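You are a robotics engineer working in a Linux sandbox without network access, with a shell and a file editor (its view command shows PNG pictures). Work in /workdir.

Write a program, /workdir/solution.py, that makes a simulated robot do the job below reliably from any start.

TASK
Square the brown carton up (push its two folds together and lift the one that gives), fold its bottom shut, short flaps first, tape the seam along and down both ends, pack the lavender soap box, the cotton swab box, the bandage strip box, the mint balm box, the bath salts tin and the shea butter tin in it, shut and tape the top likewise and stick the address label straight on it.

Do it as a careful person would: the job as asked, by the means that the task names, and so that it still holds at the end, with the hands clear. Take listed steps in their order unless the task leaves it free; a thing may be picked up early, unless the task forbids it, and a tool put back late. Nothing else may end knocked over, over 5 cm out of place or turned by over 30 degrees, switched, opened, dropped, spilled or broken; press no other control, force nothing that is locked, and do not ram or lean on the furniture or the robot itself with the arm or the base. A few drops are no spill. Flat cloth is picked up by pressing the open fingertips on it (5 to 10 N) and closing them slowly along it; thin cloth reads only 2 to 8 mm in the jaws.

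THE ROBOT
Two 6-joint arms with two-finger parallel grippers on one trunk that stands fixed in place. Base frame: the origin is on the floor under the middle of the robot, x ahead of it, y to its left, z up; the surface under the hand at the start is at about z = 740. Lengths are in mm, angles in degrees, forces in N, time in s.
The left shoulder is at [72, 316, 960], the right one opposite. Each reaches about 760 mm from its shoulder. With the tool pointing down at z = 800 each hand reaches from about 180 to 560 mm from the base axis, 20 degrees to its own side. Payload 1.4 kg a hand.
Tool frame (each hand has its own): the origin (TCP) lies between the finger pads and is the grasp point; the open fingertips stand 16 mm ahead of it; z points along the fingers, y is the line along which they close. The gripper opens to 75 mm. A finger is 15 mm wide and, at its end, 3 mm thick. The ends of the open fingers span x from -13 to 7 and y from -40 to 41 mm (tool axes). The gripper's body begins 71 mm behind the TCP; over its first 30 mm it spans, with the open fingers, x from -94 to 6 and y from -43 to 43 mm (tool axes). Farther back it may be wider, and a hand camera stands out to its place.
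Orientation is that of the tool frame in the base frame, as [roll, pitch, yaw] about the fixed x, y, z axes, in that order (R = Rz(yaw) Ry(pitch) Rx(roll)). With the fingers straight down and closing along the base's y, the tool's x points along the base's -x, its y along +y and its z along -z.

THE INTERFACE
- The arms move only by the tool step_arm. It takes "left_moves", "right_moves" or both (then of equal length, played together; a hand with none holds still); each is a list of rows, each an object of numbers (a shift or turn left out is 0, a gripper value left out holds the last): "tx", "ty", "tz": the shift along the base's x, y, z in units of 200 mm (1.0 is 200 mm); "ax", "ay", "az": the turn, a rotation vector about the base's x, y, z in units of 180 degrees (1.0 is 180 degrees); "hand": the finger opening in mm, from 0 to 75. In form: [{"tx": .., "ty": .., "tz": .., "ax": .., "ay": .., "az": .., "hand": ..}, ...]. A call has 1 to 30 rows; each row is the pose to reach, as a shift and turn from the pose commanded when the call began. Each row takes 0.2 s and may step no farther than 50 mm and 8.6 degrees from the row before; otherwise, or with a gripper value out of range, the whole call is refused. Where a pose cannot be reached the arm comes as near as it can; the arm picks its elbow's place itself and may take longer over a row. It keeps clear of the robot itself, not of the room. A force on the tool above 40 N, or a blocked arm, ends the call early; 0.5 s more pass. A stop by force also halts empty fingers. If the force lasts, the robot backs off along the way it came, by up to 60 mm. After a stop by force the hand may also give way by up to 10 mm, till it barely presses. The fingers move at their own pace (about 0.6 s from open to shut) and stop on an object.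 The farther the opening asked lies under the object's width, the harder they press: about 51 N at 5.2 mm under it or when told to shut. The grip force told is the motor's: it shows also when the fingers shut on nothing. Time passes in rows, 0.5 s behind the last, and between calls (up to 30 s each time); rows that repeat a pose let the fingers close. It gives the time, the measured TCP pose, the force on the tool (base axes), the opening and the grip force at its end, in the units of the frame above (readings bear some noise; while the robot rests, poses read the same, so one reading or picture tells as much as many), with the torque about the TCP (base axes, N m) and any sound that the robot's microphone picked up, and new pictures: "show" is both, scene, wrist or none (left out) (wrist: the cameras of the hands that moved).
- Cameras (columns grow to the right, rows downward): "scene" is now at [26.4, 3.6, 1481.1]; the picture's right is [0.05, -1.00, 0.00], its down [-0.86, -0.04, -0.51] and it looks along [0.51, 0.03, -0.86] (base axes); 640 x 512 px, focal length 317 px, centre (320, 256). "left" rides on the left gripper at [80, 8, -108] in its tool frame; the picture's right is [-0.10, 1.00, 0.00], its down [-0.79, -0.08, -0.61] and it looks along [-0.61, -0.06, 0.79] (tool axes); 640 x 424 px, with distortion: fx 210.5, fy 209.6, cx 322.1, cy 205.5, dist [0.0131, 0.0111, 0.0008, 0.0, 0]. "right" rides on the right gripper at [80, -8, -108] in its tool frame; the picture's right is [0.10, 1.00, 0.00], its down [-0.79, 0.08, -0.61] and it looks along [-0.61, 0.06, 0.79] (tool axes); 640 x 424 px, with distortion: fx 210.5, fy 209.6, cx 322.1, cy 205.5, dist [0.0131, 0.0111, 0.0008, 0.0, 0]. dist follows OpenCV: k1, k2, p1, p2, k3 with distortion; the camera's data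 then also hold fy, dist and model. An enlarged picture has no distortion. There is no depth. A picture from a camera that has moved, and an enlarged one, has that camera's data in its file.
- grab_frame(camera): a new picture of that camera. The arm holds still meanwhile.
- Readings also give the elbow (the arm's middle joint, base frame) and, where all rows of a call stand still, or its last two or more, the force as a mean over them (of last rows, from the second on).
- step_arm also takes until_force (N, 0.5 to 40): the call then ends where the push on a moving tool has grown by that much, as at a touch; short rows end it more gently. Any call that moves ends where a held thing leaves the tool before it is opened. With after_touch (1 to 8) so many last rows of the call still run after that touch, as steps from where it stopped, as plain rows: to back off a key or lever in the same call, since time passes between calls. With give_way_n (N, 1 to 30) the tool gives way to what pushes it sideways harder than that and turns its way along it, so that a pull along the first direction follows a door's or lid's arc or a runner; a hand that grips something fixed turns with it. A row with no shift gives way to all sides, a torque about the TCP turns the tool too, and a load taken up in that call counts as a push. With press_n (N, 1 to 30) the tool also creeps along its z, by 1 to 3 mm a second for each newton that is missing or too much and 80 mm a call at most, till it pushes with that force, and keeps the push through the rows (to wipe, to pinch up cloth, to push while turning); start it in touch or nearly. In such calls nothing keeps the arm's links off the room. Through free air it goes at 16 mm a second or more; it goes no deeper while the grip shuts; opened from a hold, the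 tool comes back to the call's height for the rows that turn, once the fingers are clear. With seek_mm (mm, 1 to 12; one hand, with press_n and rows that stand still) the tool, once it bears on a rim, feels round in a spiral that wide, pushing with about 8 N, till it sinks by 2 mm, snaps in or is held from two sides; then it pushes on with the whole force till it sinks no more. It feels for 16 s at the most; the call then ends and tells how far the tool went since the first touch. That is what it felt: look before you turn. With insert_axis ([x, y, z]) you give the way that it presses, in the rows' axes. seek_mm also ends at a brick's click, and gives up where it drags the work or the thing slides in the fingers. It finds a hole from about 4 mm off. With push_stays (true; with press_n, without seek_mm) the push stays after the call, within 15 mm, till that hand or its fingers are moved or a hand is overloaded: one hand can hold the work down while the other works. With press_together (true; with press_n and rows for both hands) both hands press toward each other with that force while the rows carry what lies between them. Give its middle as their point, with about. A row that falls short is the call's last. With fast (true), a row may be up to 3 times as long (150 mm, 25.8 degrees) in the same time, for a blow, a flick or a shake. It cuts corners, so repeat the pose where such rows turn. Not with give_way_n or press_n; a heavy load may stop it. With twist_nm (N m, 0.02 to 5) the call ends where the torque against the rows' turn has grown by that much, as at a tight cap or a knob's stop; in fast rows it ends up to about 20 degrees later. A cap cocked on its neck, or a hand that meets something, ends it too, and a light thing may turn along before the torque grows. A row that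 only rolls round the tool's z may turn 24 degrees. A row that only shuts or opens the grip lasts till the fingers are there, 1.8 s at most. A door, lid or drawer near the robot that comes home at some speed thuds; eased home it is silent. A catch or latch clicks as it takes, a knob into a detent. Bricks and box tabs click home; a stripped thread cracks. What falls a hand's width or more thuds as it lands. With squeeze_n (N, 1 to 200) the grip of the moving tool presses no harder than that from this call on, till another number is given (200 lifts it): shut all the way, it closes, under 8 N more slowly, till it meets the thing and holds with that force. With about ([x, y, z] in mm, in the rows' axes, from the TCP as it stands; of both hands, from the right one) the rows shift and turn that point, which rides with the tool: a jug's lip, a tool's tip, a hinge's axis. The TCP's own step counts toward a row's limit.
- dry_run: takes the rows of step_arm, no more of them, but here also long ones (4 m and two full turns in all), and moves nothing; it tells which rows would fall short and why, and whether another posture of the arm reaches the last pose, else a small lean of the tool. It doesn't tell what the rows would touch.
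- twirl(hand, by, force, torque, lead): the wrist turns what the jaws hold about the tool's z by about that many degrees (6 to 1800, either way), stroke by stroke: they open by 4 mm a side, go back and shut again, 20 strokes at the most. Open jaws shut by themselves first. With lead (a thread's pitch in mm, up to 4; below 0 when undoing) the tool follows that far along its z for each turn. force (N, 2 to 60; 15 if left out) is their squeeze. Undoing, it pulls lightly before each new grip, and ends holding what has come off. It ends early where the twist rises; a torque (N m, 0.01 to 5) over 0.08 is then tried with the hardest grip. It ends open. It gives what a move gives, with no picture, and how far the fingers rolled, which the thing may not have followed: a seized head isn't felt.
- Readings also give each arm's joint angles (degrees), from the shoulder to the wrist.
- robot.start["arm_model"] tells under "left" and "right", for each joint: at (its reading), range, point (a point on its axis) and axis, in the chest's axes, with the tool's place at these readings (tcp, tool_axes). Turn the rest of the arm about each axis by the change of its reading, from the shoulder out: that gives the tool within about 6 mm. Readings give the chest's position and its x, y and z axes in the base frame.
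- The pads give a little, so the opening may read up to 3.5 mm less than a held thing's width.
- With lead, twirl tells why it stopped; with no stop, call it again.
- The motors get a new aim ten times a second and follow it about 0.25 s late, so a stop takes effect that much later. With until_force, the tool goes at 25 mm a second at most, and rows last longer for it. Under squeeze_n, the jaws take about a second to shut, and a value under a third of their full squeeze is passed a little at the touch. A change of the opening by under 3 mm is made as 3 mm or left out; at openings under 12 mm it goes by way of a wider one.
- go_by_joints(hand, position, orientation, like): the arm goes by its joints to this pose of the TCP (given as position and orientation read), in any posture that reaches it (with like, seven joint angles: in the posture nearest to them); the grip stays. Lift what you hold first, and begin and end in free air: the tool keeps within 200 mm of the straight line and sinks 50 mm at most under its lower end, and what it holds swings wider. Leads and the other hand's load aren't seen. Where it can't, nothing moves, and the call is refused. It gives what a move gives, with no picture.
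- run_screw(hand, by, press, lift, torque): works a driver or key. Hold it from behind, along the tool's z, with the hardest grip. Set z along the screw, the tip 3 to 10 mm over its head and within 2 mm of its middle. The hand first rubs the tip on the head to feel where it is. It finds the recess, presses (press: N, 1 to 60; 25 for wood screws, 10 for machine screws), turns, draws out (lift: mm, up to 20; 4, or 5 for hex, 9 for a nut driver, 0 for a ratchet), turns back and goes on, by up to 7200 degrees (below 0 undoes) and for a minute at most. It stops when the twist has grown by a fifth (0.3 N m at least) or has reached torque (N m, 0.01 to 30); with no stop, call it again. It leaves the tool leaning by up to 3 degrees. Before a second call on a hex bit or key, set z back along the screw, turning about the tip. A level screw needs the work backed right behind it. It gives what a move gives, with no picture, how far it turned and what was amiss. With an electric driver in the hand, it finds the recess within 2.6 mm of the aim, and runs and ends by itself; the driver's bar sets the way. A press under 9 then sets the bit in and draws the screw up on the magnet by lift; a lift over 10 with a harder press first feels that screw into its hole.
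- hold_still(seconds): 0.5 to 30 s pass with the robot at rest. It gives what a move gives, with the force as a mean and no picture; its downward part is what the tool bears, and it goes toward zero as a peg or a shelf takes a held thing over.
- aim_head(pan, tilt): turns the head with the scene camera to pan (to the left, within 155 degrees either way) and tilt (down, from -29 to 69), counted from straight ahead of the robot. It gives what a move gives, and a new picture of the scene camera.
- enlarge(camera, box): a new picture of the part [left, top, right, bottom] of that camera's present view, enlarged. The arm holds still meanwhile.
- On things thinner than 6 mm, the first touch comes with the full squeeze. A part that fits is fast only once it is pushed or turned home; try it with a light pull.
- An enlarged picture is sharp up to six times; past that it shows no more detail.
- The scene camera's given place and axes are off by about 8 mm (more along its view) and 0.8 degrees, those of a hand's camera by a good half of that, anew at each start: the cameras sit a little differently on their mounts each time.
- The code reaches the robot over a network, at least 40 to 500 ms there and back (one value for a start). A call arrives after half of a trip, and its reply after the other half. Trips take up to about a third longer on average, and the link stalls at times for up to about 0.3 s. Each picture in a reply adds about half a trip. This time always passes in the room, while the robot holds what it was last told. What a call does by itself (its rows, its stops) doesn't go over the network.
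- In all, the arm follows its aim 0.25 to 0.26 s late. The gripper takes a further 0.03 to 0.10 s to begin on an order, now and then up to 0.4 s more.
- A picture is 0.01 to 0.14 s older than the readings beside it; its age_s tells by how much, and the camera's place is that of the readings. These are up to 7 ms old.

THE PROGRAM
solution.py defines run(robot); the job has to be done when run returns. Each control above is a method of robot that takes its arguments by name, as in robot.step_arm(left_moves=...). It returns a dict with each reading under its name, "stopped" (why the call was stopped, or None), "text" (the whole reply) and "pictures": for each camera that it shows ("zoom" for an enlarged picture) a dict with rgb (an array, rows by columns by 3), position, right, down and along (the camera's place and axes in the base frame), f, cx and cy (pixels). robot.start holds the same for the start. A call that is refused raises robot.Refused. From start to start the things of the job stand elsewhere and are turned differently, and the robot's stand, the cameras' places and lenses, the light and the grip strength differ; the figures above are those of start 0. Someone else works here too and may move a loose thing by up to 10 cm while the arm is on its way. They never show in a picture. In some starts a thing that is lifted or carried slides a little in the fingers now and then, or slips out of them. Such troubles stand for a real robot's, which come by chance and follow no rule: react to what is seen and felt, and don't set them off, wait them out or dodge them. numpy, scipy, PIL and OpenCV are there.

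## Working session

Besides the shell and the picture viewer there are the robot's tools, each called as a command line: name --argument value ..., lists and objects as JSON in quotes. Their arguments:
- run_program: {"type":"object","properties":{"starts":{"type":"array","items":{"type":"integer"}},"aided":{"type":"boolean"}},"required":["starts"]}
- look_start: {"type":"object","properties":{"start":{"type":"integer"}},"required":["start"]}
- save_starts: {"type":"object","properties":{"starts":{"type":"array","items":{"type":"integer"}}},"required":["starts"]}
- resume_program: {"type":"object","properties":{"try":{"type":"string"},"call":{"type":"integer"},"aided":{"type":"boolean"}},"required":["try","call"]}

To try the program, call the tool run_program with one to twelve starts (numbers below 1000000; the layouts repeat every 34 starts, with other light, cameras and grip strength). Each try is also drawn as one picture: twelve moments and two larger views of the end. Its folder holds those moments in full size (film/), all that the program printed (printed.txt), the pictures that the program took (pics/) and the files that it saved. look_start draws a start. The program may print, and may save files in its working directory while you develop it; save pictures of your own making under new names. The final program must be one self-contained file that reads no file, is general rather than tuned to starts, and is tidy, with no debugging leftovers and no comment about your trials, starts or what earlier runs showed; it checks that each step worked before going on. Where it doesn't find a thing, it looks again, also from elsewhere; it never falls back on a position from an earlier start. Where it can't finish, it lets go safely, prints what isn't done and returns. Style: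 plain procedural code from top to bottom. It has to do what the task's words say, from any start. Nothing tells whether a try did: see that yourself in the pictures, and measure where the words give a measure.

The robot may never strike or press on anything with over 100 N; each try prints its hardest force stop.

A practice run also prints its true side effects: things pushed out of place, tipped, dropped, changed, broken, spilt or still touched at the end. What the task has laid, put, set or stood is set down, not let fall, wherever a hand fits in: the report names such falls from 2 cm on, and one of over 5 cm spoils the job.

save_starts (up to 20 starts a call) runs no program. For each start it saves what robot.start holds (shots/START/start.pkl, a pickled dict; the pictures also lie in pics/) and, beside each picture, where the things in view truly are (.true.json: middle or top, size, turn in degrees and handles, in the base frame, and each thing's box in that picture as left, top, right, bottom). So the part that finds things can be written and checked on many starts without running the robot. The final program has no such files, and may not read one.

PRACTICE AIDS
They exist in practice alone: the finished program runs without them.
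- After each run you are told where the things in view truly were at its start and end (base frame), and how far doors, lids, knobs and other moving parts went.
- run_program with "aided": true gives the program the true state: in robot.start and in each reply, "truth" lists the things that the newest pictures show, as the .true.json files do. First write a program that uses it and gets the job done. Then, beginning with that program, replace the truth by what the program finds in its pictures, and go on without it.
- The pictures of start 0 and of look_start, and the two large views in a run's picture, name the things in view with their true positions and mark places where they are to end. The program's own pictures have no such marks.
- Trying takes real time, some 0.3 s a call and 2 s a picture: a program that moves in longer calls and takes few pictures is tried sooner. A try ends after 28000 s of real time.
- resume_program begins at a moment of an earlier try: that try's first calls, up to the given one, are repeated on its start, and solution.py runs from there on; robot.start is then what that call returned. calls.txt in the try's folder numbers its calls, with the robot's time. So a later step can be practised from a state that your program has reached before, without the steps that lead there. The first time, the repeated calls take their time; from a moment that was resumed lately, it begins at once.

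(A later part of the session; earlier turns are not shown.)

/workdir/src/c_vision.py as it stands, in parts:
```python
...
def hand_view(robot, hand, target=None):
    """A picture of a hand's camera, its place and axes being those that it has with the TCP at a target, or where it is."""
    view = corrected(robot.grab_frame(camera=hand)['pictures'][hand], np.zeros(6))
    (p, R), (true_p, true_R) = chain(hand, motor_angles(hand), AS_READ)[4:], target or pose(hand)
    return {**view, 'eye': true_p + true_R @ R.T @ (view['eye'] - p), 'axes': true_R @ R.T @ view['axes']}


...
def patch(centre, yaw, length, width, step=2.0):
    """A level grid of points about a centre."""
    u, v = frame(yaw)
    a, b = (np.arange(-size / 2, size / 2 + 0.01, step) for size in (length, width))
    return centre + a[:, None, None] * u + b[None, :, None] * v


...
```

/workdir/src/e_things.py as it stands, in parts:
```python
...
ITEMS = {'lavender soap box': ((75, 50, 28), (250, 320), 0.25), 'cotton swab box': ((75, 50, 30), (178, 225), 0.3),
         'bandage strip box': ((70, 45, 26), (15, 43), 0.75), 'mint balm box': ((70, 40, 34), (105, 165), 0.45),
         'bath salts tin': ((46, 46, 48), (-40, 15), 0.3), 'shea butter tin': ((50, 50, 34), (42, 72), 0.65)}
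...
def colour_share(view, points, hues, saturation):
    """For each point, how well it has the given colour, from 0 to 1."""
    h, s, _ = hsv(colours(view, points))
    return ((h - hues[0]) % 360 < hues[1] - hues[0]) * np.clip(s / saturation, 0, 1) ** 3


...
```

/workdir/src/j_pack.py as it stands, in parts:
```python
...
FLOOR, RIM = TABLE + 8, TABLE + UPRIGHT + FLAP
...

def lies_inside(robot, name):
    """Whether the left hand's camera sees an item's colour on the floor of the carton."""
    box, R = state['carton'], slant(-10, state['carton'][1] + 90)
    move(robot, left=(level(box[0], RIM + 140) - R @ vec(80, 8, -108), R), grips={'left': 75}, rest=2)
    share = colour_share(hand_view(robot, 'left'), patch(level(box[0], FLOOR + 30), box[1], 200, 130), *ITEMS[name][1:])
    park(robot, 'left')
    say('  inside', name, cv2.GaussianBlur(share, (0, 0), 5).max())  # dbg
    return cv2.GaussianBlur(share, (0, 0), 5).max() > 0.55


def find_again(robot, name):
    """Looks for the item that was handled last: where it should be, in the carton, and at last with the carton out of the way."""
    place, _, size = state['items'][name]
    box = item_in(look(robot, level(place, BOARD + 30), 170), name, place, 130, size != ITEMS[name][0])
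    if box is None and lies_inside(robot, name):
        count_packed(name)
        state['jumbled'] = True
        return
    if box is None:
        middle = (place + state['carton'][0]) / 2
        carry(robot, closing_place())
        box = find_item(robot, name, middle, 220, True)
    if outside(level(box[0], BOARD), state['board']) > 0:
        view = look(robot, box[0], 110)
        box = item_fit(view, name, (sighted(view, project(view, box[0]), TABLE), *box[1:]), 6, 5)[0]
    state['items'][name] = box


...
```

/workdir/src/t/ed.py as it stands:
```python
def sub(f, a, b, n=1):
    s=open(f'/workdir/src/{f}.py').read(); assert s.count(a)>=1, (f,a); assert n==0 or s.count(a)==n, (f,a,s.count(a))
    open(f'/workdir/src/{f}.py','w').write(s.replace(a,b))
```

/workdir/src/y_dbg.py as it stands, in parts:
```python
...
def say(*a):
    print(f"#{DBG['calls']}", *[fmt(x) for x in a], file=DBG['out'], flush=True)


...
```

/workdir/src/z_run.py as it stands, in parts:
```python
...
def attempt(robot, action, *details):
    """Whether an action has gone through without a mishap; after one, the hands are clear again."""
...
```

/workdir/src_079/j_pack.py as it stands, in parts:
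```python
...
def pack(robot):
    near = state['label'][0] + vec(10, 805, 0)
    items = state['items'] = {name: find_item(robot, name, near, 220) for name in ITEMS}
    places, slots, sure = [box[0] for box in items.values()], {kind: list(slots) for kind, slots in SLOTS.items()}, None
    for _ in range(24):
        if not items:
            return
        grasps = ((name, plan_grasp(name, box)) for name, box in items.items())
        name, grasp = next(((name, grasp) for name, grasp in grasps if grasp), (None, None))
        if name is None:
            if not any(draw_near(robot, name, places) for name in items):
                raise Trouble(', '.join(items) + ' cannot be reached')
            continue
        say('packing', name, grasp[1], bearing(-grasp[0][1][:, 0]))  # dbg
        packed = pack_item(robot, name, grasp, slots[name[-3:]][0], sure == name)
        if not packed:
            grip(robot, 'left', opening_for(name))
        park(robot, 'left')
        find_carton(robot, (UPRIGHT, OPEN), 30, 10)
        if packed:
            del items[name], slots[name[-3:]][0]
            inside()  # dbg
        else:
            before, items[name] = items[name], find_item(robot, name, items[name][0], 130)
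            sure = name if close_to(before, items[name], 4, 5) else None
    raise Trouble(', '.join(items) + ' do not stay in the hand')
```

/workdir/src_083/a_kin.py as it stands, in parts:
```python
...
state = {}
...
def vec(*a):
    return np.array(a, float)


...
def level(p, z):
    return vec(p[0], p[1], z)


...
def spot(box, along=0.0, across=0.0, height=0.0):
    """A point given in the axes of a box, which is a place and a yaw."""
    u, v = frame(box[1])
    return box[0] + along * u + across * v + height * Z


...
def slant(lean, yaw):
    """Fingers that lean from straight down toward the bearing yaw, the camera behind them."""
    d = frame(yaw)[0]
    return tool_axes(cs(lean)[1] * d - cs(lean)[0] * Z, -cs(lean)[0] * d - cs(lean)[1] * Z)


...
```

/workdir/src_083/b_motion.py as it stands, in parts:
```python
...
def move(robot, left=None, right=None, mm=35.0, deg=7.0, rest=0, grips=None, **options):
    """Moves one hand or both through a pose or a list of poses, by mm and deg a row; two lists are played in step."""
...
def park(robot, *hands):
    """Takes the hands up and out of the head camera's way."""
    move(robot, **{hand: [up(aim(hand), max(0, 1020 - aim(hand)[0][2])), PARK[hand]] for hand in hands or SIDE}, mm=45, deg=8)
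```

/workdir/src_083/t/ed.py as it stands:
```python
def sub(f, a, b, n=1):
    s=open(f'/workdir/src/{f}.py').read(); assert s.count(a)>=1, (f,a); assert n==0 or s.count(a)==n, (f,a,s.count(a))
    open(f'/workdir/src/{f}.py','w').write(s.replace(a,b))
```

resume_program --try "083_start9" --call 293 --aided true

```text
start 9: the program ran to its end; ended at 1106 s after 208 calls; force stops 0; side effects: none; picture: runs/085_start9/film.png
truly, at the start (base frame, mm): lavender soap box middle [557.0, 363.0, 763.0], turned 73.0 degrees; brown carton inside top [474.0, 113.0, 818.0], turned -104.0 degrees; cotton swab box middle [590.0, 468.0, 764.0], turned 73.0 degrees; bandage strip box middle [638.0, 338.0, 762.0], turned 73.0 degrees; mint balm box middle [671.0, 443.0, 766.0], turned 73.0 degrees; bath salts tin middle [714.0, 314.0, 773.0], turned 73.0 degrees; shea butter tin middle [747.0, 419.0, 766.0], turned 73.0 degrees; address label middle [568.0, -371.0, 824.0], turned -88.0 degrees; brown carton back bottom flap middle [394.0, -22.0, 751.0], turned to 0.0 degrees (shut 90.0, open 0.0); brown carton right bottom flap middle [389.0, -57.0, 744.0], turned to -0.0 degrees (shut 90.0, open 0.0); brown carton front bottom flap middle [431.0, 124.0, 742.0], turned to 0.0 degrees (shut 90.0, open 0.0); brown carton back wall middle [477.0, -43.0, 751.0], turned to 178.0 degrees (shut 90.0, open 0.0); brown carton left bottom flap middle [443.0, 157.0, 748.0], turned to 0.0 degrees (shut 90.0, open 0.0); brown carton left wall middle [523.0, 136.0, 748.0], turned to 2.0 degrees (shut 90.0, open 0.0); brown carton back top flap middle [561.0, -64.0, 751.0], turned to 0.0 degrees (shut 90.0, open 0.0); brown carton front top flap middle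 [598.0, 81.0, 742.0], turned to 0.0 degrees (shut 90.0, open 0.0)
truly, at the end (base frame, mm): brown carton middle [507.0, 55.0, 790.0], turned -118.0 degrees; lavender soap box middle [444.0, 7.0, 761.0], turned 66.0 degrees; brown carton inside top [439.0, 92.0, 748.0], turned -118.0 degrees; cotton swab box middle [508.0, 130.0, 762.0], turned 62.0 degrees; bandage strip box middle [379.0, 39.0, 770.0], turned -108.0 degrees; mint balm box middle [452.0, 159.0, 764.0], turned 64.0 degrees; bath salts tin middle [484.0, 75.0, 766.0], turned 63.0 degrees; shea butter tin middle [424.0, 104.0, 761.0], turned 55.0 degrees; address label middle [568.0, -371.0, 824.0], turned -88.0 degrees; red tape gun middle [434.0, -326.0, 778.0], turned -87.0 degrees
truly, parts that move: brown carton back bottom flap turns from 90 (shut) to 0 (open) degrees: 0 at the start, -9.7 to 90.3 on the way, 90.1 at the end; brown carton right bottom flap turns from 90 (shut) to 0 (open) degrees: -0 at the start, -0 to 111.3 on the way, 89.8 at the end; brown carton front bottom flap turns from 90 (shut) to 0 (open) degrees: 0 at the start, -1 to 90.3 on the way, 90.1 at the end; brown carton back wall turns from 90 (shut) to 0 (open) degrees: 178 at the start, 45 to 178 on the way, 92.5 at the end; brown carton left bottom flap turns from 90 (shut) to 0 (open) degrees: 0 at the start, 0 to 108.5 on the way, 89.8 at the end; brown carton left wall turns from 90 (shut) to 0 (open) degrees: 2 at the start, 2 to 135 on the way, 87.5 at the end; brown carton back top flap turns from 90 (shut) to 0 (open) degrees: 0 at the start, -1.4 to 1.6 on the way, 0.3 at the end; brown carton front top flap turns from 90 (shut) to 0 (open) degrees: 0 at the start, -10.6 to 6.1 on the way, -0 at the end
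Mishap: practice drop.
Mishap: practice drop.
Mishap: practice drop.
```

```bash
cd /workdir; cat runs/085_start9/log.txt | cut -c1-200
```

```text
#293 == stage 7 packing t=649
#294   saw lavender soap box [556.6 361.5] 72.3 score 0.70 err [-0.4 -1.5] -0.7
#295   saw cotton swab box [589.6 466.2] 72.3 score 0.74 err [-0.4 -1.8] -0.7
#296   saw bandage strip box [638 335.8] 72.6 score 0.77 err [0 -2.2] -0.4
#297   saw mint balm box [670.1 440.8] 71.2 score 0.70 err [-0.9 -2.2] -1.8
#298   saw bath salts tin [712.1 311.3] 0.0 score 0.64 err [-1.9 -2.7] -73.0
#299   saw shea butter tin [744.9 415.8] 0.0 score 0.64 err [-2.1 -3.2] -73.0
#299 packing lavender soap box 35 72.29
#301   saw lavender soap box [556.6 361] 72.3 score 0.55 err [-0.4 -2] -0.7
#303 gripped  | l p[555 353 774] e[1 1 2] a[-0 -0 -0] F[4 -1 2] g50
#307   !!  thud
#309 MISHAP practice drop
#315   saw (98, (0, 0)) [433.3 81.4] -119.1 score 0.94 err [-4.1 -5] -0.1
#316   saw lavender soap box [522.5 323.5] 17.7 score 0.73 err [-0.5 -2.5] -0.3
#316 packing lavender soap box 35 17.71
#318   saw lavender soap box [522.7 323.9] 18.8 score 0.65 err [-0.3 -2.1] 0.8
#320 gripped  | l p[515 321 775] e[0 0 2] a[-0 -0 -0] F[-1 0 2] g50
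#324 down  | l p[442 9 783] e[-2 3 0] a[0 0 0] F[-1 1 -0] g50
#325 down c[503 46 790] y-120.0 t90 rbf=90 fbf=90 bbf=90 rtf=0 ftf=1
#329   saw (98, (0, 0)) [437.8 76.5] -120.0 score 0.98 err [-4.2 -5] -0.0
#329   in: lave[72 44 13]5/180
#333 carried  | l p[493 189 894] e[2 1 -1] a[0 -1 1] F[5 -1 -1] g3 | r p[381 -5 895] e[-3 -1 -0] a[-0 1 1] F[-4 -3 -2] g3
#337   saw (98, (0, 0)) [435.1 92.4] -119.0 score 0.95 err [-2.9 -2.1] 1.0
#337 goal [437.5 91.9 740] -118.87
#337 packing cotton swab box 35 72.29
#339   saw cotton swab box [589.6 466.2] 72.3 score 0.61 err [-0.4 -1.8] -0.7
#341 gripped  | l p[588 457 773] e[0 1 -0] a[0 -0 0] F[6 1 1] g49
#345 down  | l p[501 121 784] e[-1 1 2] a[0 0 0] F[0 -1 1] g49
#346 down c[504 57 790] y-120.0 t90 lbf=90 fbf=90 lw=88 bbf=90 ftf=1 ltf=0
#350   saw (98, (0, 0)) [441.1 91.5] -121.3 score 0.95 err [-2.3 -2.2] 0.7
#350   in: lave[71 44 13]5/180 cott[-64 41 14]2/0
#350 packing bandage strip box 42 77.99
#352   saw bandage strip box [637.6 335.8] 72.5 score 0.66 err [-0.4 -2.2] -0.5
#354 gripped  | l p[636 325 777] e[-1 0 2] a[0 0 -0] F[-3 0 2] g45
#363 MISHAP practice drop
#369   saw (98, (0, 0)) [441.1 91.5] -121.3 score 0.97 err [-2.3 -2.2] 0.7
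#370   saw bandage strip box [741 273.3] 28.1 score 0.30 err [361 226.3] -39.9
#373   inside bandage strip box 0.59
#373   in: lave[71 44 13]5/180 cott[-64 41 14]2/0 band[73 -29 22]10/90
#373 packing mint balm box 50 85.13
#375   saw mint balm box [670.2 440.8] 70.5 score 0.58 err [-0.8 -2.2] -2.5
#377 gripped  | l p[667 431 778] e[-1 0 3] a[0 -0 -0] F[-3 0 2] g43
#382   step  | l p[459 134 832] e[-1 1 -1] a[0 0 -0] F[4 -3 -0] g41
#383   step  | l p[456 136 827] e[-1 1 -1] a[0 1 -0] F[3 -1 -2] g41
#384   step  | l p[454 138 821] e[-0 1 -2] a[0 0 -0] F[3 -2 -1] g41
#385   step  | l p[451 140 816] e[-1 1 -1] a[0 1 -0] F[3 -2 -1] g41
#386   step  | l p[452 140 811] e[-0 0 0] a[-0 0 -0] F[1 -1 -1] g41
#387   step  | l p[451 141 806] e[-1 -0 1] a[-0 0 0] F[-1 0 0] g41
#388   step  | l p[451 142 800] e[-1 -0 1] a[-0 0 0] F[-0 0 1] g41
#389   step  | l p[451 143 794] e[-1 -0 1] a[-0 -0 0] F[-0 -1 1] g41
#390   step  | l p[453 145 791] e[-0 -0 1] a[-0 -0 0] F[0 0 1] g41
#391   step  | l p[454 148 788] e[-0 -0 2] a[-0 -0 0] F[-1 -0 2] g41
#392   step  | l p[456 149 784] e[-0 -1 1] a[-0 -0 0] F[-1 0 2] g41
#393   step  | l p[457 151 781] e[-0 -1 1] a[-0 -0 0] F[0 -1 2] g40
#393 down  | l p[457 151 781] e[-0 -1 1] a[-0 -0 0] F[0 -1 2] g40
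#394 down c[507 54 790] y-122.0 t90 lbf=90 lw=88 bbf=90 fbf=90 ltf=0 btf=0
#398   saw (98, (0, 0)) [439.2 89.1] -121.6 score 0.97 err [-4.2 -4.6] 0.4
#398   in: lave[72 45 13]5/180 cott[-63 40 14]2/0 band[75 -29 22]10/90 mint[-64 -22 16]3/0
#398 lifting bath salts tin 50 [556.6 361.5 749] 0
#400   saw bath salts tin [712.5 311.3] 0.0 score 0.58 err [-1.5 -2.7] -73.0
#402 gripped  | l p[707 312 784] e[-0 2 1] a[0 -0 -0] F[-2 1 2] g45
#408 MISHAP practice drop
#414   saw (98, (0, 0)) [439.2 89.1] -121.8 score 0.97 err [-4.2 -4.6] 0.2
#415   saw bath salts tin [582.1 317.8] 0.0 score 0.41 err [-34.9 -18.2] -76.0
#418   inside bath salts tin 0.17
#422 carried  | l p[425 74 895] e[-0 3 -0] a[0 -0 0] F[-0 3 -2] g3 | r p[511 -133 895] e[-4 -3 -0] a[-1 1 0] F[-5 -2 -2] g3
#426   saw (98, (0, 0)) [466.5 -30.5] -67.2 score 0.98 err [-1.5 -7.2] -0.2
#426 goal [470 -30 740] -66
#427   saw bath salts tin [614.3 330.3] 70.0 score 0.61 [46 48 46] err [-2.7 -5.7] -6.0
#427   in: lave[71 44 13]4/180 cott[-63 41 14]1/0 band[74 -30 22]10/90 mint[-65 -21 16]3/0
#431 carried  | l p[489 191 894] e[-2 3 -1] a[1 0 1] F[-2 1 -2] g3 | r p[382 -6 895] e[-2 -2 0] a[-0 1 1] F[-4 -4 -2] g3
#435   saw (98, (0, 0)) [437.3 90.7] -118.8 score 0.97 err [-1.7 -2.8] 1.2
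#435 goal [437.5 91.9 740] -118.87
#435 packing bath salts tin -7 -109.26
#437   saw bath salts tin [614.3 330.5] 70.6 score 0.48 err [-2.7 -5.5] -5.4
#439 gripped  | l p[615 330 783] e[1 -0 2] a[0 -0 0] F[-6 1 0] g49
#444   step  | l p[451 80 829] e[-2 1 -1] a[-0 1 -0] F[4 -2 -1] g49
#445   step  | l p[457 77 827] e[-3 1 -3] a[-0 1 0] F[4 -2 -1] g49
#446   step  | l p[463 74 827] e[-3 1 -3] a[-0 1 0] F[3 -2 -2] g49
#447   step  | l p[469 70 827] e[-3 1 -3] a[-0 1 0] F[3 -2 -2] g49
#448   step  | l p[472 70 825] e[-2 1 0] a[-0 1 0] F[0 -0 0] g49
#449   step  | l p[473 71 819] e[-3 0 -0] a[-0 1 0] F[-1 1 -0] g49
#450   step  | l p[475 71 812] e[-2 1 -1] a[-0 1 -0] F[1 -0 -0] g49
#451   step  | l p[476 71 808] e[-3 -0 -0] a[0 1 -0] F[-0 -1 1] g49
#452   step  | l p[476 72 803] e[-3 0 -1] a[-0 1 -0] F[-1 -1 0] g49
#453   step  | l p[476 71 799] e[-3 -0 -1] a[-0 1 -0] F[-0 -1 -0] g49
#454   step  | l p[477 71 796] e[-3 -1 -0] a[-0 1 -0] F[-1 -1 0] g49
#455   step  | l p[477 72 793] e[-3 -0 1] a[-0 1 -0] F[1 -1 1] g49
#455 down  | l p[477 72 793] e[-3 -0 1] a[-0 1 -0] F[1 -1 1] g49
#456 down c[504 56 790] y-120.0 t90 fbf=90 ftf=0 lbf=90 bbf=90 rbf=90 lw=88
#460   saw (98, (0, 0)) [438.7 88.1] -117.7 score 0.96 err [-2.1 -2.1] 0.3
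#460   in: lave[72 42 13]4/180 cott[-67 41 14]0/0 band[74 -30 22]10/90 mint[-66 -22 16]2/0 bath[-7 45 18]1/89
#460 lifting shea butter tin 56 [556.6 361.5 749] 0
#462   saw shea butter tin [745.4 416.3] 0.0 score 0.58 err [-1.6 -2.7] -73.0
#464 gripped  | l p[740 417 777] e[-1 1 0] a[0 -0 0] F[5 2 1] g49
#468 down  | l p[551 361 782] e[-3 0 -2] a[-0 1 -0] F[-1 -1 0] g49
#469 down c[507 55 790] y-118.0 t90 lw=88 ltf=0 lbf=90 bbf=90 fbf=90
#473   saw (98, (0, 0)) [440.7 87.6] -117.7 score 0.97 err [-0.1 -2.6] 0.3
#474   saw shea butter tin [558.3 358.6] 0.0 score 0.61 err [-1.7 -3.4] -73.0
#474   in: lave[72 42 13]4/180 cott[-67 41 14]0/0 band[74 -30 22]10/90 mint[-66 -22 16]2/0 bath[-7 45 18]1/89
#474 packing shea butter tin 0 -100.00
#476   saw shea butter tin [561.4 361.7] 0.0 score 0.53 err [1.4 -0.3] -73.0
#478 gripped  | l p[559 358 773] e[1 0 2] a[0 -1 0] F[5 0 2] g48
#483   step  | l p[431 91 826] e[-2 1 -1] a[-0 0 0] F[3 -2 -1] g48
#484   step  | l p[430 91 825] e[-1 1 -1] a[0 1 0] F[4 -2 -2] g48
#485   step  | l p[427 93 822] e[-1 1 -1] a[-0 1 0] F[5 -2 -1] g48
#486   step  | l p[425 94 820] e[-1 1 -1] a[0 1 0] F[3 -2 -2] g48
#487   step  | l p[424 95 815] e[-1 1 -0] a[-0 0 0] F[-1 0 -1] g48
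#488   step  | l p[425 96 811] e[-1 -0 1] a[-0 0 0] F[-2 0 -1] g48
#489   step  | l p[424 97 806] e[-2 0 1] a[-0 0 0] F[0 -1 0] g48
#490   step  | l p[424 99 800] e[-2 0 1] a[-0 0 0] F[-3 2 1] g48
#491   step  | l p[425 99 796] e[-1 0 2] a[-0 0 0] F[-1 0 1] g48
#492   step  | l p[426 99 791] e[-1 -0 2] a[-0 0 0] F[0 -0 0] g48
#493   step  | l p[425 99 786] e[-1 0 2] a[-0 0 0] F[0 1 1] g48
#494   step  | l p[425 99 781] e[-1 -0 1] a[-0 0 0] F[-1 -1 0] g48
#494 down  | l p[425 99 781] e[-1 -0 1] a[-0 0 0] F[-1 -1 0] g48
#495 down c[507 55 790] y-118.0 t90 bbf=90 fbf=90 lbf=90 rbf=90 btf=0 lw=88
#499   saw (98, (0, 0)) [440 88.1] -117.9 score 0.98 err [-0.8 -2.1] 0.1
#499   in: lave[72 42 13]4/180 cott[-67 41 14]0/0 band[74 -31 22]10/90 mint[-66 -22 16]2/0 bath[-7 45 18]1/89 shea[-4 -21 13]-7/0
#500 == stage 8 bringing it back t=1104
#501 END c[507 55 790] y-118.0 t90 
#501 END [568 -371 824] y-88.0 t0 [434 -326 778] y-87.0 t0
```

```bash
cd /workdir; ls runs/085_start9/pics | grep -v zoom | grep png | tr '\n' ' '; python3 - <<'E'
import glob
from PIL import Image
fs=sorted(glob.glob('/workdir/runs/085_start9/pics/*_left.png'))[-2:]
W=Image.new('RGB',(1280,424))
for i,f in enumerate(fs): W.paste(Image.open(f),(640*i,0))
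W.save('/workdir/pics/m.png'); print(fs)
E
```

```text
424_left.png 471_left.png 558_scene.png ['/workdir/runs/085_start9/pics/424_left.png', '/workdir/runs/085_start9/pics/471_left.png']
```

View /workdir/pics/m.png

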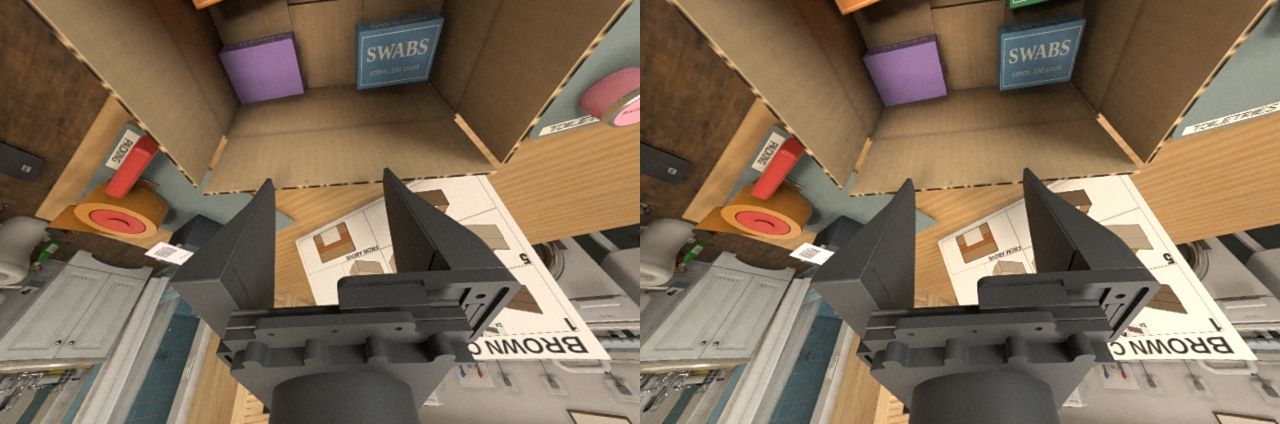

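```bash
cd /workdir/src; python3 - <<'E'
import sys; sys.path.insert(0,'t')
from ed import sub
s=open('j_pack.py').read()
a=s.index('def lies_inside('); b=s.index('def find_again(')
new='''def lies_inside(robot, name):
    """Whether the left hand's camera sees a spot of an item's colour on the floor of the carton."""
    box, R = state['carton'], slant(-8, state['carton'][1])
    move(robot, left=(level(spot(box, -65), RIM + 150) - R @ vec(80, 8, -108), R), grips={'left': 75}, rest=2)
    view = hand_view(robot, 'left')
    share = colour_share(view, patch(level(box[0], FLOOR + 30), box[1], 200, 130), *ITEMS[name][1:])
    park(robot, 'left')
    shares = [colour_share(view, patch(level(box[0], FLOOR + 30), box[1], 200, 130), *ITEMS[n][1:]) for n in ITEMS]  # dbg
    say('  inside', name, 100 * np.array([cv2.GaussianBlur(s, (0, 0), 5).max() - np.median(s) for s in shares]).round(2), 100 * np.median(shares, (1, 2)))  # dbg
    return cv2.GaussianBlur(share, (0, 0), 5).max() - np.median(share) > 0.35


'''
open('j_pack.py','w').write(s[:a]+new+s[b:])
sub('z_run',"""    for _ in range(24):
        attempt(robot, pack_next)""","""    lies_inside(robot, 'mint balm box')  # dbg
    for _ in range(24):
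        attempt(robot, pack_next)""")
sub('z_run',"""        if not items:
            return
""","""        if not items:
            lies_inside(robot, 'mint balm box')  # dbg
            return
""")
E
python3 mk.py quiet
```

```text
(no output)
```

run_program --starts '[1,26,16,21,33,0]' --aided true

```text
start 1: the program ran to its end; ended at 1020 s after 418 calls; force stops 0; side effects: none; picture: runs/086_start1/film.png
truly, at the start (base frame, mm): brown carton middle [471.0, 85.0, 742.0], turned -90.0 degrees; lavender soap box middle [694.0, 523.0, 763.0], turned -75.0 degrees; brown carton inside top [428.0, 85.0, 818.0], turned -90.0 degrees; cotton swab box middle [724.0, 417.0, 764.0], turned -75.0 degrees; bandage strip box middle [612.0, 500.0, 762.0], turned -75.0 degrees; mint balm box middle [642.0, 394.0, 766.0], turned -75.0 degrees; bath salts tin middle [535.0, 479.0, 773.0], turned -75.0 degrees; shea butter tin middle [564.0, 373.0, 766.0], turned -75.0 degrees; address label middle [530.0, -398.0, 824.0], turned -90.0 degrees; brown carton back bottom flap middle [384.0, -65.0, 751.0], turned to 0.0 degrees (shut 90.0, open 0.0); brown carton front bottom flap middle [384.0, 85.0, 742.0], turned to 0.0 degrees (shut 90.0, open 0.0); brown carton left bottom flap middle [388.0, 120.0, 748.0], turned to 0.0 degrees (shut 90.0, open 0.0); brown carton back wall middle [470.0, -65.0, 751.0], turned to 178.0 degrees (shut 90.0, open 0.0); brown carton left wall middle [471.0, 120.0, 748.0], turned to 2.0 degrees (shut 90.0, open 0.0); brown carton back top flap middle [557.0, -65.0, 751.0], turned to 0.0 degrees (shut 90.0, open 0.0); brown carton front top flap middle [557.0, 85.0, 742.0], turned to 0.0 degrees (shut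 90.0, open 0.0)
truly, at the end (base frame, mm): brown carton middle [537.0, 4.0, 790.0], turned -68.0 degrees; lavender soap box middle [489.0, 61.0, 772.0], turned -66.0 degrees; cotton swab box middle [723.0, 417.0, 764.0], turned -75.0 degrees; bandage strip box middle [539.0, -77.0, 760.0], turned 113.0 degrees; mint balm box middle [480.0, -101.0, 764.0], turned 113.0 degrees; bath salts tin middle [511.0, -9.0, 768.0], turned 102.0 degrees; shea butter tin middle [448.0, -31.0, 761.0], turned 102.0 degrees; address label middle [530.0, -398.0, 824.0], turned -90.0 degrees; red tape gun middle [398.0, -342.0, 778.0], turned -88.0 degrees; label feeder middle [556.0, -398.0, 786.0], turned -90.0 degrees; packing work board middle [505.0, -335.0, 744.0], turned -90.0 degrees
truly, parts that move: brown carton back bottom flap turns from 90 (shut) to 0 (open) degrees: 0 at the start, -10.2 to 90.3 on the way, 90.1 at the end; brown carton front bottom flap turns from 90 (shut) to 0 (open) degrees: 0 at the start, -1.3 to 90.3 on the way, 90.1 at the end; brown carton left bottom flap turns from 90 (shut) to 0 (open) degrees: 0 at the start, 0 to 109.1 on the way, 89.7 at the end; brown carton back wall turns from 90 (shut) to 0 (open) degrees: 178 at the start, 45 to 178 on the way, 92.3 at the end; brown carton left wall turns from 90 (shut) to 0 (open) degrees: 2 at the start, 2 to 135 on the way, 87.7 at the end; brown carton back top flap turns from 90 (shut) to 0 (open) degrees: 0 at the start, -1.2 to 1 on the way, 0.1 at the end; brown carton front top flap turns from 90 (shut) to 0 (open) degrees: 0 at the start, -10.2 to 3.3 on the way, 0.5 at the end; brown carton left top flap turns from 90 (shut) to 0 (open) degrees: 0 at the start, -0.2 to 4 on the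 way, 0.8 at the end
Stopped at packing: the hand does not reach the cotton swab box. Not done: packing, bringing it back, folding the top shut, taping the top, putting the tape gun back, sticking the label on.

start 26: the program ran to its end; ended at 1316 s after 609 calls; force stops 0; side effects: none; picture: runs/086_start26/film.png
truly, at the start (base frame, mm): lavender soap box middle [746.0, 421.0, 763.0], turned -146.0 degrees; brown carton inside top [442.0, 150.0, 818.0], turned -85.0 degrees; cotton swab box middle [655.0, 359.0, 764.0], turned -146.0 degrees; bandage strip box middle [699.0, 491.0, 762.0], turned -146.0 degrees; mint balm box middle [607.0, 430.0, 766.0], turned -146.0 degrees; bath salts tin middle [654.0, 558.0, 773.0], turned -146.0 degrees; shea butter tin middle [563.0, 496.0, 766.0], turned -146.0 degrees; address label middle [566.0, -317.0, 824.0], turned -86.0 degrees; brown carton back bottom flap middle [409.0, -3.0, 751.0], turned to 0.0 degrees (shut 90.0, open 0.0); brown carton front bottom flap middle [398.0, 146.0, 742.0], turned to 0.0 degrees (shut 90.0, open 0.0); brown carton left bottom flap middle [399.0, 181.0, 748.0], turned to 0.0 degrees (shut 90.0, open 0.0); brown carton back wall middle [495.0, 4.0, 751.0], turned to 178.0 degrees (shut 90.0, open 0.0); brown carton left wall middle [481.0, 188.0, 748.0], turned to 2.0 degrees (shut 90.0, open 0.0); brown carton back top flap middle [582.0, 10.0, 751.0], turned to 0.0 degrees (shut 90.0, open 0.0); red tape gun middle [529.0, -193.0, 778.0], turned 4.0 degrees; brown carton front top flap middle [570.0, 160.0, 742.0], turned to 0.0 degrees (shut 90.0, open 0.0)
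truly, at the end (base frame, mm): brown carton middle [533.0, -8.0, 790.0], turned -120.0 degrees; lavender soap box middle [484.0, 95.0, 761.0], turned -121.0 degrees; cotton swab box middle [469.0, -55.0, 762.0], turned 63.0 degrees; bandage strip box middle [416.0, -23.0, 760.0], turned 61.0 degrees; mint balm box middle [541.0, 64.0, 764.0], turned -121.0 degrees; bath salts tin middle [448.0, 43.0, 767.0], turned -166.0 degrees; shea butter tin middle [508.0, 4.0, 760.0], turned -44.0 degrees; address label middle [435.0, 44.0, 840.0], turned -30.0 degrees
truly, parts that move: brown carton back bottom flap turns from 90 (shut) to 0 (open) degrees: 0 at the start, -9.2 to 90.3 on the way, 90 at the end; brown carton front bottom flap turns from 90 (shut) to 0 (open) degrees: 0 at the start, -1.5 to 90.3 on the way, 90 at the end; brown carton left bottom flap turns from 90 (shut) to 0 (open) degrees: 0 at the start, 0 to 108.5 on the way, 89.7 at the end; brown carton back wall turns from 90 (shut) to 0 (open) degrees: 178 at the start, 45 to 178 on the way, 92.5 at the end; brown carton left wall turns from 90 (shut) to 0 (open) degrees: 2 at the start, 2 to 135 on the way, 87.5 at the end; brown carton back top flap turns from 90 (shut) to 0 (open) degrees: 0 at the start, -0.7 to 90.3 on the way, 90.2 at the end; brown carton front top flap turns from 90 (shut) to 0 (open) degrees: 0 at the start, -11.1 to 90.3 on the way, 90.2 at the end; brown carton left top flap turns from 90 (shut) to 0 (open) degrees: 0 at the start, -0.1 to 108.4 on the way, 89.9 at the end
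Mishap: the bath salts tin has been moved.

start 16: the program ran to its end; ended at 1368 s after 557 calls; force stops 0; side effects: none; picture: runs/086_start16/film.png
truly, at the start (base frame, mm): brown carton middle [495.0, 135.0, 742.0], turned -78.0 degrees; lavender soap box middle [505.0, 339.0, 763.0], turned 93.0 degrees; brown carton inside top [454.0, 126.0, 818.0], turned -78.0 degrees; cotton swab box middle [499.0, 449.0, 764.0], turned 93.0 degrees; bandage strip box middle [590.0, 344.0, 762.0], turned 93.0 degrees; mint balm box middle [584.0, 454.0, 766.0], turned 93.0 degrees; bath salts tin middle [670.0, 348.0, 773.0], turned 93.0 degrees; shea butter tin middle [664.0, 458.0, 766.0], turned 93.0 degrees; address label middle [512.0, -378.0, 824.0], turned -91.0 degrees; brown carton back bottom flap middle [441.0, -30.0, 751.0], turned to 0.0 degrees (shut 90.0, open 0.0); brown carton front bottom flap middle [411.0, 117.0, 742.0], turned to 0.0 degrees (shut 90.0, open 0.0); brown carton left bottom flap middle [407.0, 152.0, 748.0], turned to 0.0 degrees (shut 90.0, open 0.0); brown carton back wall middle [525.0, -12.0, 751.0], turned to 178.0 degrees (shut 90.0, open 0.0); brown carton left wall middle [488.0, 169.0, 748.0], turned to 2.0 degrees (shut 90.0, open 0.0); red tape gun middle [487.0, -251.0, 778.0], turned -1.0 degrees; brown carton back top flap middle [610.0, 5.0, 751.0], turned to 0.0 degrees (shut 90.0, open 0.0)
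truly, at the end (base frame, mm): brown carton middle [536.0, -62.0, 790.0], turned -121.0 degrees; lavender soap box middle [472.0, -106.0, 761.0], turned -118.0 degrees; cotton swab box middle [538.0, 12.0, 762.0], turned 61.0 degrees; bandage strip box middle [417.0, -80.0, 760.0], turned -121.0 degrees; mint balm box middle [482.0, 44.0, 764.0], turned 60.0 degrees; bath salts tin middle [508.0, -55.0, 767.0], turned -87.0 degrees; shea butter tin middle [446.0, -20.0, 761.0], turned -69.0 degrees; address label middle [438.0, -10.0, 840.0], turned -30.0 degrees; label feeder middle [538.0, -379.0, 786.0], turned -91.0 degrees; packing work board middle [488.0, -315.0, 744.0], turned -91.0 degrees
truly, parts that move: brown carton back bottom flap turns from 90 (shut) to 0 (open) degrees: 0 at the start, -10.8 to 90.3 on the way, 90 at the end; brown carton front bottom flap turns from 90 (shut) to 0 (open) degrees: 0 at the start, -1.2 to 90.3 on the way, 90 at the end; brown carton left bottom flap turns from 90 (shut) to 0 (open) degrees: 0 at the start, 0 to 108.9 on the way, 89.7 at the end; brown carton back wall turns from 90 (shut) to 0 (open) degrees: 178 at the start, 45 to 178 on the way, 92.4 at the end; brown carton left wall turns from 90 (shut) to 0 (open) degrees: 2 at the start, 2 to 135 on the way, 87.6 at the end; brown carton back top flap turns from 90 (shut) to 0 (open) degrees: 0 at the start, -1 to 90.3 on the way, 90.2 at the end; brown carton left top flap turns from 90 (shut) to 0 (open) degrees: 0 at the start, 0 to 107.4 on the way, 89.9 at the end; brown carton front top flap turns from 90 (shut) to 0 (open) degrees: 0 at the start, -11 to 90.3 on the way, 90.2 at the end
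Mishap: the mint balm box has been moved.

start 21: the program ran to its end; ended at 1371 s after 530 calls; force stops 0; side effects: none; picture: runs/086_start21/film.png
truly, at the start (base frame, mm): lavender soap box middle [581.0, 439.0, 763.0], turned -121.0 degrees; brown carton inside top [406.0, 147.0, 819.0], turned -97.0 degrees; cotton swab box middle [524.0, 345.0, 764.0], turned -121.0 degrees; bandage strip box middle [508.0, 483.0, 762.0], turned -121.0 degrees; mint balm box middle [451.0, 389.0, 766.0], turned -121.0 degrees; bath salts tin middle [439.0, 525.0, 773.0], turned -121.0 degrees; shea butter tin middle [383.0, 430.0, 766.0], turned -121.0 degrees; address label middle [515.0, -330.0, 824.0], turned -86.0 degrees; brown carton back bottom flap middle [344.0, 4.0, 751.0], turned to 0.0 degrees (shut 90.0, open 0.0); brown carton back wall middle [429.0, -7.0, 751.0], turned to 178.0 degrees (shut 90.0, open 0.0); brown carton front bottom flap middle [362.0, 152.0, 742.0], turned to -0.0 degrees (shut 90.0, open 0.0); brown carton left bottom flap middle [370.0, 187.0, 748.0], turned to 0.0 degrees (shut 90.0, open 0.0); toiletries work board middle [475.0, 439.0, 744.0], turned -121.0 degrees; brown carton back top flap middle [515.0, -18.0, 751.0], turned to 0.0 degrees (shut 90.0, open 0.0); brown carton left wall middle [452.0, 177.0, 748.0], turned to 2.0 degrees (shut 90.0, open 0.0); brown carton front top flap middle [533.0, 131.0, 742.0], turned to -0.0 degrees (shut 90.0, open 0.0)
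truly, at the end (base frame, mm): brown carton middle [530.0, -20.0, 790.0], turned -121.0 degrees; lavender soap box middle [463.0, -65.0, 761.0], turned 63.0 degrees; cotton swab box middle [535.0, 51.0, 762.0], turned -120.0 degrees; bandage strip box middle [411.0, -37.0, 760.0], turned 60.0 degrees; mint balm box middle [482.0, 86.0, 764.0], turned -120.0 degrees; bath salts tin middle [503.0, -8.0, 767.0], turned 136.0 degrees; shea butter tin middle [446.0, 25.0, 761.0], turned 138.0 degrees; address label middle [435.0, 33.0, 840.0], turned -31.0 degrees; toiletries work board middle [472.0, 491.0, 744.0], turned -106.0 degrees
truly, parts that move: brown carton back bottom flap turns from 90 (shut) to 0 (open) degrees: 0 at the start, -9.5 to 90.3 on the way, 90 at the end; brown carton back wall turns from 90 (shut) to 0 (open) degrees: 178 at the start, 45 to 178 on the way, 92.4 at the end; brown carton front bottom flap turns from 90 (shut) to 0 (open) degrees: -0 at the start, -1.2 to 90.3 on the way, 90 at the end; brown carton left bottom flap turns from 90 (shut) to 0 (open) degrees: 0 at the start, 0 to 107.9 on the way, 89.7 at the end; brown carton back top flap turns from 90 (shut) to 0 (open) degrees: 0 at the start, -1.4 to 90.3 on the way, 90.3 at the end; brown carton left wall turns from 90 (shut) to 0 (open) degrees: 2 at the start, 2 to 135 on the way, 87.6 at the end; brown carton front top flap turns from 90 (shut) to 0 (open) degrees: -0 at the start, -10.3 to 90.3 on the way, 90.2 at the end; brown carton left top flap turns from 90 (shut) to 0 (open) degrees: 0 at the start, 0 to 106.7 on the way, 89.9 at the end
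Mishap: the fingertips have missed the folds.

start 33: the program ran to its end; ended at 1424 s after 623 calls; force stops 0; side effects: none; picture: runs/086_start33/film.png
truly, at the start (base frame, mm): brown carton middle [494.0, 15.0, 742.0], turned -113.0 degrees; lavender soap box middle [526.0, 218.0, 763.0], turned 116.0 degrees; brown carton inside top [455.0, 32.0, 818.0], turned -113.0 degrees; cotton swab box middle [478.0, 317.0, 764.0], turned 116.0 degrees; bandage strip box middle [602.0, 255.0, 762.0], turned 116.0 degrees; mint balm box middle [554.0, 354.0, 766.0], turned 116.0 degrees; bath salts tin middle [674.0, 290.0, 773.0], turned 116.0 degrees; shea butter tin middle [626.0, 389.0, 766.0], turned 116.0 degrees; address label middle [530.0, -498.0, 824.0], turned -90.0 degrees; brown carton back bottom flap middle [356.0, -90.0, 751.0], turned to 0.0 degrees (shut 90.0, open 0.0); brown carton right bottom flap middle [347.0, -124.0, 744.0], turned to -0.0 degrees (shut 90.0, open 0.0); brown carton back wall middle [436.0, -123.0, 751.0], turned to 178.0 degrees (shut 90.0, open 0.0); brown carton front bottom flap middle [414.0, 49.0, 742.0], turned to 0.0 degrees (shut 90.0, open 0.0); brown carton left bottom flap middle [431.0, 79.0, 748.0], turned to 0.0 degrees (shut 90.0, open 0.0); brown carton back top flap middle [516.0, -156.0, 751.0], turned to 0.0 degrees (shut 90.0, open 0.0); brown carton left wall middle [507.0, 48.0, 748.0], turned to 2.0 degrees (shut 90.0, open 0.0)
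truly, at the end (base frame, mm): brown carton middle [529.0, -58.0, 790.0], turned -120.0 degrees; lavender soap box middle [468.0, -103.0, 761.0], turned 62.0 degrees; brown carton inside top [462.0, -20.0, 748.0], turned -120.0 degrees; cotton swab box middle [529.0, 16.0, 762.0], turned -119.0 degrees; bandage strip box middle [410.0, -80.0, 760.0], turned 61.0 degrees; mint balm box middle [478.0, 48.0, 764.0], turned -119.0 degrees; bath salts tin middle [502.0, -50.0, 767.0], turned -2.0 degrees; shea butter tin middle [442.0, -20.0, 760.0], turned -4.0 degrees; address label middle [434.0, -3.0, 840.0], turned -29.0 degrees; packing work board middle [505.0, -435.0, 744.0], turned -90.0 degrees; label feeder middle [556.0, -498.0, 786.0], turned -90.0 degrees; red tape gun middle [502.0, -371.0, 778.0], turned -2.0 degrees
truly, parts that move: brown carton back bottom flap turns from 90 (shut) to 0 (open) degrees: 0 at the start, -10.3 to 90.3 on the way, 90 at the end; brown carton right bottom flap turns from 90 (shut) to 0 (open) degrees: -0 at the start, -0 to 114 on the way, 89.7 at the end; brown carton back wall turns from 90 (shut) to 0 (open) degrees: 178 at the start, 45 to 178 on the way, 92.4 at the end; brown carton front bottom flap turns from 90 (shut) to 0 (open) degrees: 0 at the start, -0.8 to 90.3 on the way, 90 at the end; brown carton left bottom flap turns from 90 (shut) to 0 (open) degrees: 0 at the start, -0.1 to 107.1 on the way, 89.7 at the end; brown carton back top flap turns from 90 (shut) to 0 (open) degrees: 0 at the start, -0.8 to 90.3 on the way, 90.2 at the end; brown carton left wall turns from 90 (shut) to 0 (open) degrees: 2 at the start, 2 to 135 on the way, 87.6 at the end; brown carton front top flap turns from 90 (shut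) to 0 (open) degrees: 0 at the start, -10.1 to 90.3 on the way, 90.2 at the end
Mishap: the carton tilts but does not open.

start 0: the program ran to its end; ended at 1264 s after 536 calls; force stops 0; side effects: none; picture: runs/086_start0/film.png
truly, at the start (base frame, mm): brown carton middle [428.0, 104.0, 742.0], turned -101.0 degrees; lavender soap box middle [505.0, 297.0, 763.0], turned 178.0 degrees; brown carton inside top [387.0, 111.0, 818.0], turned -101.0 degrees; cotton swab box middle [395.0, 300.0, 764.0], turned 178.0 degrees; bandage strip box middle [507.0, 382.0, 762.0], turned 178.0 degrees; mint balm box middle [397.0, 385.0, 766.0], turned 178.0 degrees; bath salts tin middle [510.0, 462.0, 773.0], turned 178.0 degrees; shea butter tin middle [400.0, 465.0, 766.0], turned 178.0 degrees; address label middle [480.0, -398.0, 824.0], turned -90.0 degrees; brown carton back bottom flap middle [316.0, -28.0, 751.0], turned to 0.0 degrees (shut 90.0, open 0.0); brown carton right bottom flap middle [313.0, -63.0, 744.0], turned to -0.0 degrees (shut 90.0, open 0.0); brown carton front bottom flap middle [343.0, 120.0, 742.0], turned to 0.0 degrees (shut 90.0, open 0.0); brown carton back wall middle [401.0, -44.0, 751.0], turned to 178.0 degrees (shut 90.0, open 0.0); brown carton left bottom flap middle [354.0, 153.0, 748.0], turned to 0.0 degrees (shut 90.0, open 0.0); brown carton left wall middle [435.0, 138.0, 748.0], turned to 2.0 degrees (shut 90.0, open 0.0); brown carton back top flap middle [485.0, -60.0, 751.0], turned to 0.0 degrees (shut 90.0, open 0.0)
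truly, at the end (base frame, mm): brown carton middle [530.0, -63.0, 790.0], turned -121.0 degrees; lavender soap box middle [466.0, -108.0, 761.0], turned 61.0 degrees; cotton swab box middle [534.0, 11.0, 762.0], turned -118.0 degrees; bandage strip box middle [410.0, -81.0, 760.0], turned 60.0 degrees; mint balm box middle [484.0, 46.0, 764.0], turned -120.0 degrees; bath salts tin middle [505.0, -49.0, 767.0], turned -43.0 degrees; shea butter tin middle [445.0, -17.0, 761.0], turned 58.0 degrees; address label middle [434.0, -12.0, 840.0], turned -31.0 degrees; toiletries work board middle [453.0, 388.0, 744.0], turned 178.0 degrees; label feeder middle [506.0, -398.0, 786.0], turned -90.0 degrees; packing work board middle [455.0, -335.0, 744.0], turned -90.0 degrees; red tape gun middle [450.0, -272.0, 778.0], turned -1.0 degrees
truly, parts that move: brown carton back bottom flap turns from 90 (shut) to 0 (open) degrees: 0 at the start, -10.5 to 90.3 on the way, 90 at the end; brown carton right bottom flap turns from 90 (shut) to 0 (open) degrees: -0 at the start, -0 to 109.5 on the way, 89.7 at the end; brown carton front bottom flap turns from 90 (shut) to 0 (open) degrees: 0 at the start, -1.5 to 90.3 on the way, 90 at the end; brown carton back wall turns from 90 (shut) to 0 (open) degrees: 178 at the start, 45 to 178 on the way, 92.4 at the end; brown carton left bottom flap turns from 90 (shut) to 0 (open) degrees: 0 at the start, 0 to 107.8 on the way, 89.7 at the end; brown carton left wall turns from 90 (shut) to 0 (open) degrees: 2 at the start, 2 to 135 on the way, 87.6 at the end; brown carton back top flap turns from 90 (shut) to 0 (open) degrees: 0 at the start, -1.2 to 90.3 on the way, 90.2 at the end; brown carton left top flap turns from 90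 (shut) to 0 (open) degrees: 0 at the start, -0.1 to 109.1 on the way, 89.9 at the end
Mishap: the bandage strip box has been moved.
```

```bash
cd /workdir; for s in 1 26 16 21 33 0; do echo "=== $s"; grep -E "MISHAP|STOPPED|inside|span|!! s|tape \[|lifting|drawing|drawn" runs/086_start$s/log.txt | cut -c1-170; done
```

```text
=== 1
#69   span 351.61 354
#71   span 307.25 312
#216   tape [76.9 70.4 61 44.2 54.6 66.2]
#258   inside mint balm box [0 0 57 0 7 3] [0 0 27.2 0 0 0]
#271 drawing bandage strip box 15 -6 -113 [558.3 483.6 749]
#274 drawn  | l p[543 477 778] e[-0 -3 -2] a[-0 0 0] F[6 2 -2] g0
#278 drawing bandage strip box 15 -6 90 [568 448.3 749]
#281 drawn  | l p[565 442 783] e[4 4 1] a[1 -1 -0] F[6 2 0] g0
#298 drawing lavender soap box 33 5.05 113 [532.2 476.2 749]
#301 drawn  | l p[500 466 773] e[-2 0 -2] a[0 0 0] F[3 1 -2] g0
#308   inside lavender soap box [0 0 63 0 95 2] [0 0 27.4 0 0 0]
#325 drawing lavender soap box 28 -6 113 [558.3 483.6 749]
#328 drawn  | l p[538 477 796] e[-2 0 -2] a[0 1 -0] F[4 1 -2] g0
#332 drawing lavender soap box 15 5.09 113 [532.2 476.2 749]
#335 drawn  | l p[505 467 782] e[-2 0 -1] a[0 1 -0] F[4 1 -2] g0
#342   inside lavender soap box [0 0 63 0 95 3] [0 0 26.6 0 0 0]
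#371 drawing mint balm box 15 0 -113 [558.3 483.6 749]
#374 drawn  | l p[541 486 788] e[-1 -2 -2] a[-1 0 0] F[5 2 -0] g0
#417 STOPPED the hand does not reach the cotton swab box
=== 26
#119   span 351.83 354
#121   span 307.26 312
#266   tape [77.7 77.3 75.7 65.5 59.3 73.3]
#301   inside mint balm box [0 0 22 0 0 0] [0 0 23.6 0 0 0]
#345 lifting lavender soap box 56 [623.2 406.4 749] 0
#383 lifting bath salts tin 50 [561.3 494.8 749] 0
#398 MISHAP the bath salts tin has been moved
#420   inside mint balm box [71 79 74 32 92 4] [0 0 15.2 0 0 0]
#536   tape [71 74.9 74.6 68.2 55 73.4]
=== 16
#75   span 353.67 354
#77   span 306.57 312
#223   tape [73.3 66 46.6 46.7 59.3 65.6]
#257   inside mint balm box [0 0 34 0 1 0] [0 0 23.4 0 0 0]
#297 MISHAP the mint balm box has been moved
#316 lifting bath salts tin 42 [505.2 339 749] 0
#342 lifting shea butter tin 42 [505.2 339 749] 0
#370   inside mint balm box [67 70 51 34 97 70] [0 0 13.2 0 0 0]
#486   tape [72.1 68.5 60 37.5 62.2 69.8]
=== 21
#69   span 226.21 354
#70 MISHAP the fingertips have missed the folds
#86   span 353.75 354
#88   span 306.02 312
#231   tape [80.1 76.9 71.2 50.4 57.8 67.9]
#265   inside mint balm box [0 0 60 0 6 2] [0 0 14.7 0 0 0]
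#342   inside mint balm box [91 89 72 55 96 90] [0 0 0.8 0 0 0]
#458   tape [76.1 70.6 71.8 56.2 59.7 72.2]
=== 33
#125   span 353.77 354
#127   span 361.94 312
#128 MISHAP the carton tilts but does not open
#138   span 353.49 354
#140   span 316.41 312
#285   tape [80.7 75.1 74.5 64 51.1 66.8]
#327   inside mint balm box [0 0 56 0 0 0] [0 0 19.1 0 0 0]
#383 lifting bath salts tin 42 [482.7 316.7 749] 0
#408 lifting shea butter tin 30 [482.7 316.7 749] 0
#436   inside mint balm box [74 80 70 49 92 51] [0 0 0 0 0 0]
#552   tape [79.1 73.7 72.6 68.6 58.5 74.2]
=== 0
#75   span 352.64 354
#77   span 306.21 312
#222   tape [79.8 75.1 66.8 45.9 62.1 62.1]
#264   inside mint balm box [0 0 67 0 17 1] [0 0 16.5 0 0 0]
#290 MISHAP the bandage strip box has been moved
#349   inside mint balm box [89 84 69 53 97 83] [0 0 2.3 0 0 0]
#465   tape [79.3 75.9 73.3 58.4 63 72.7]
```

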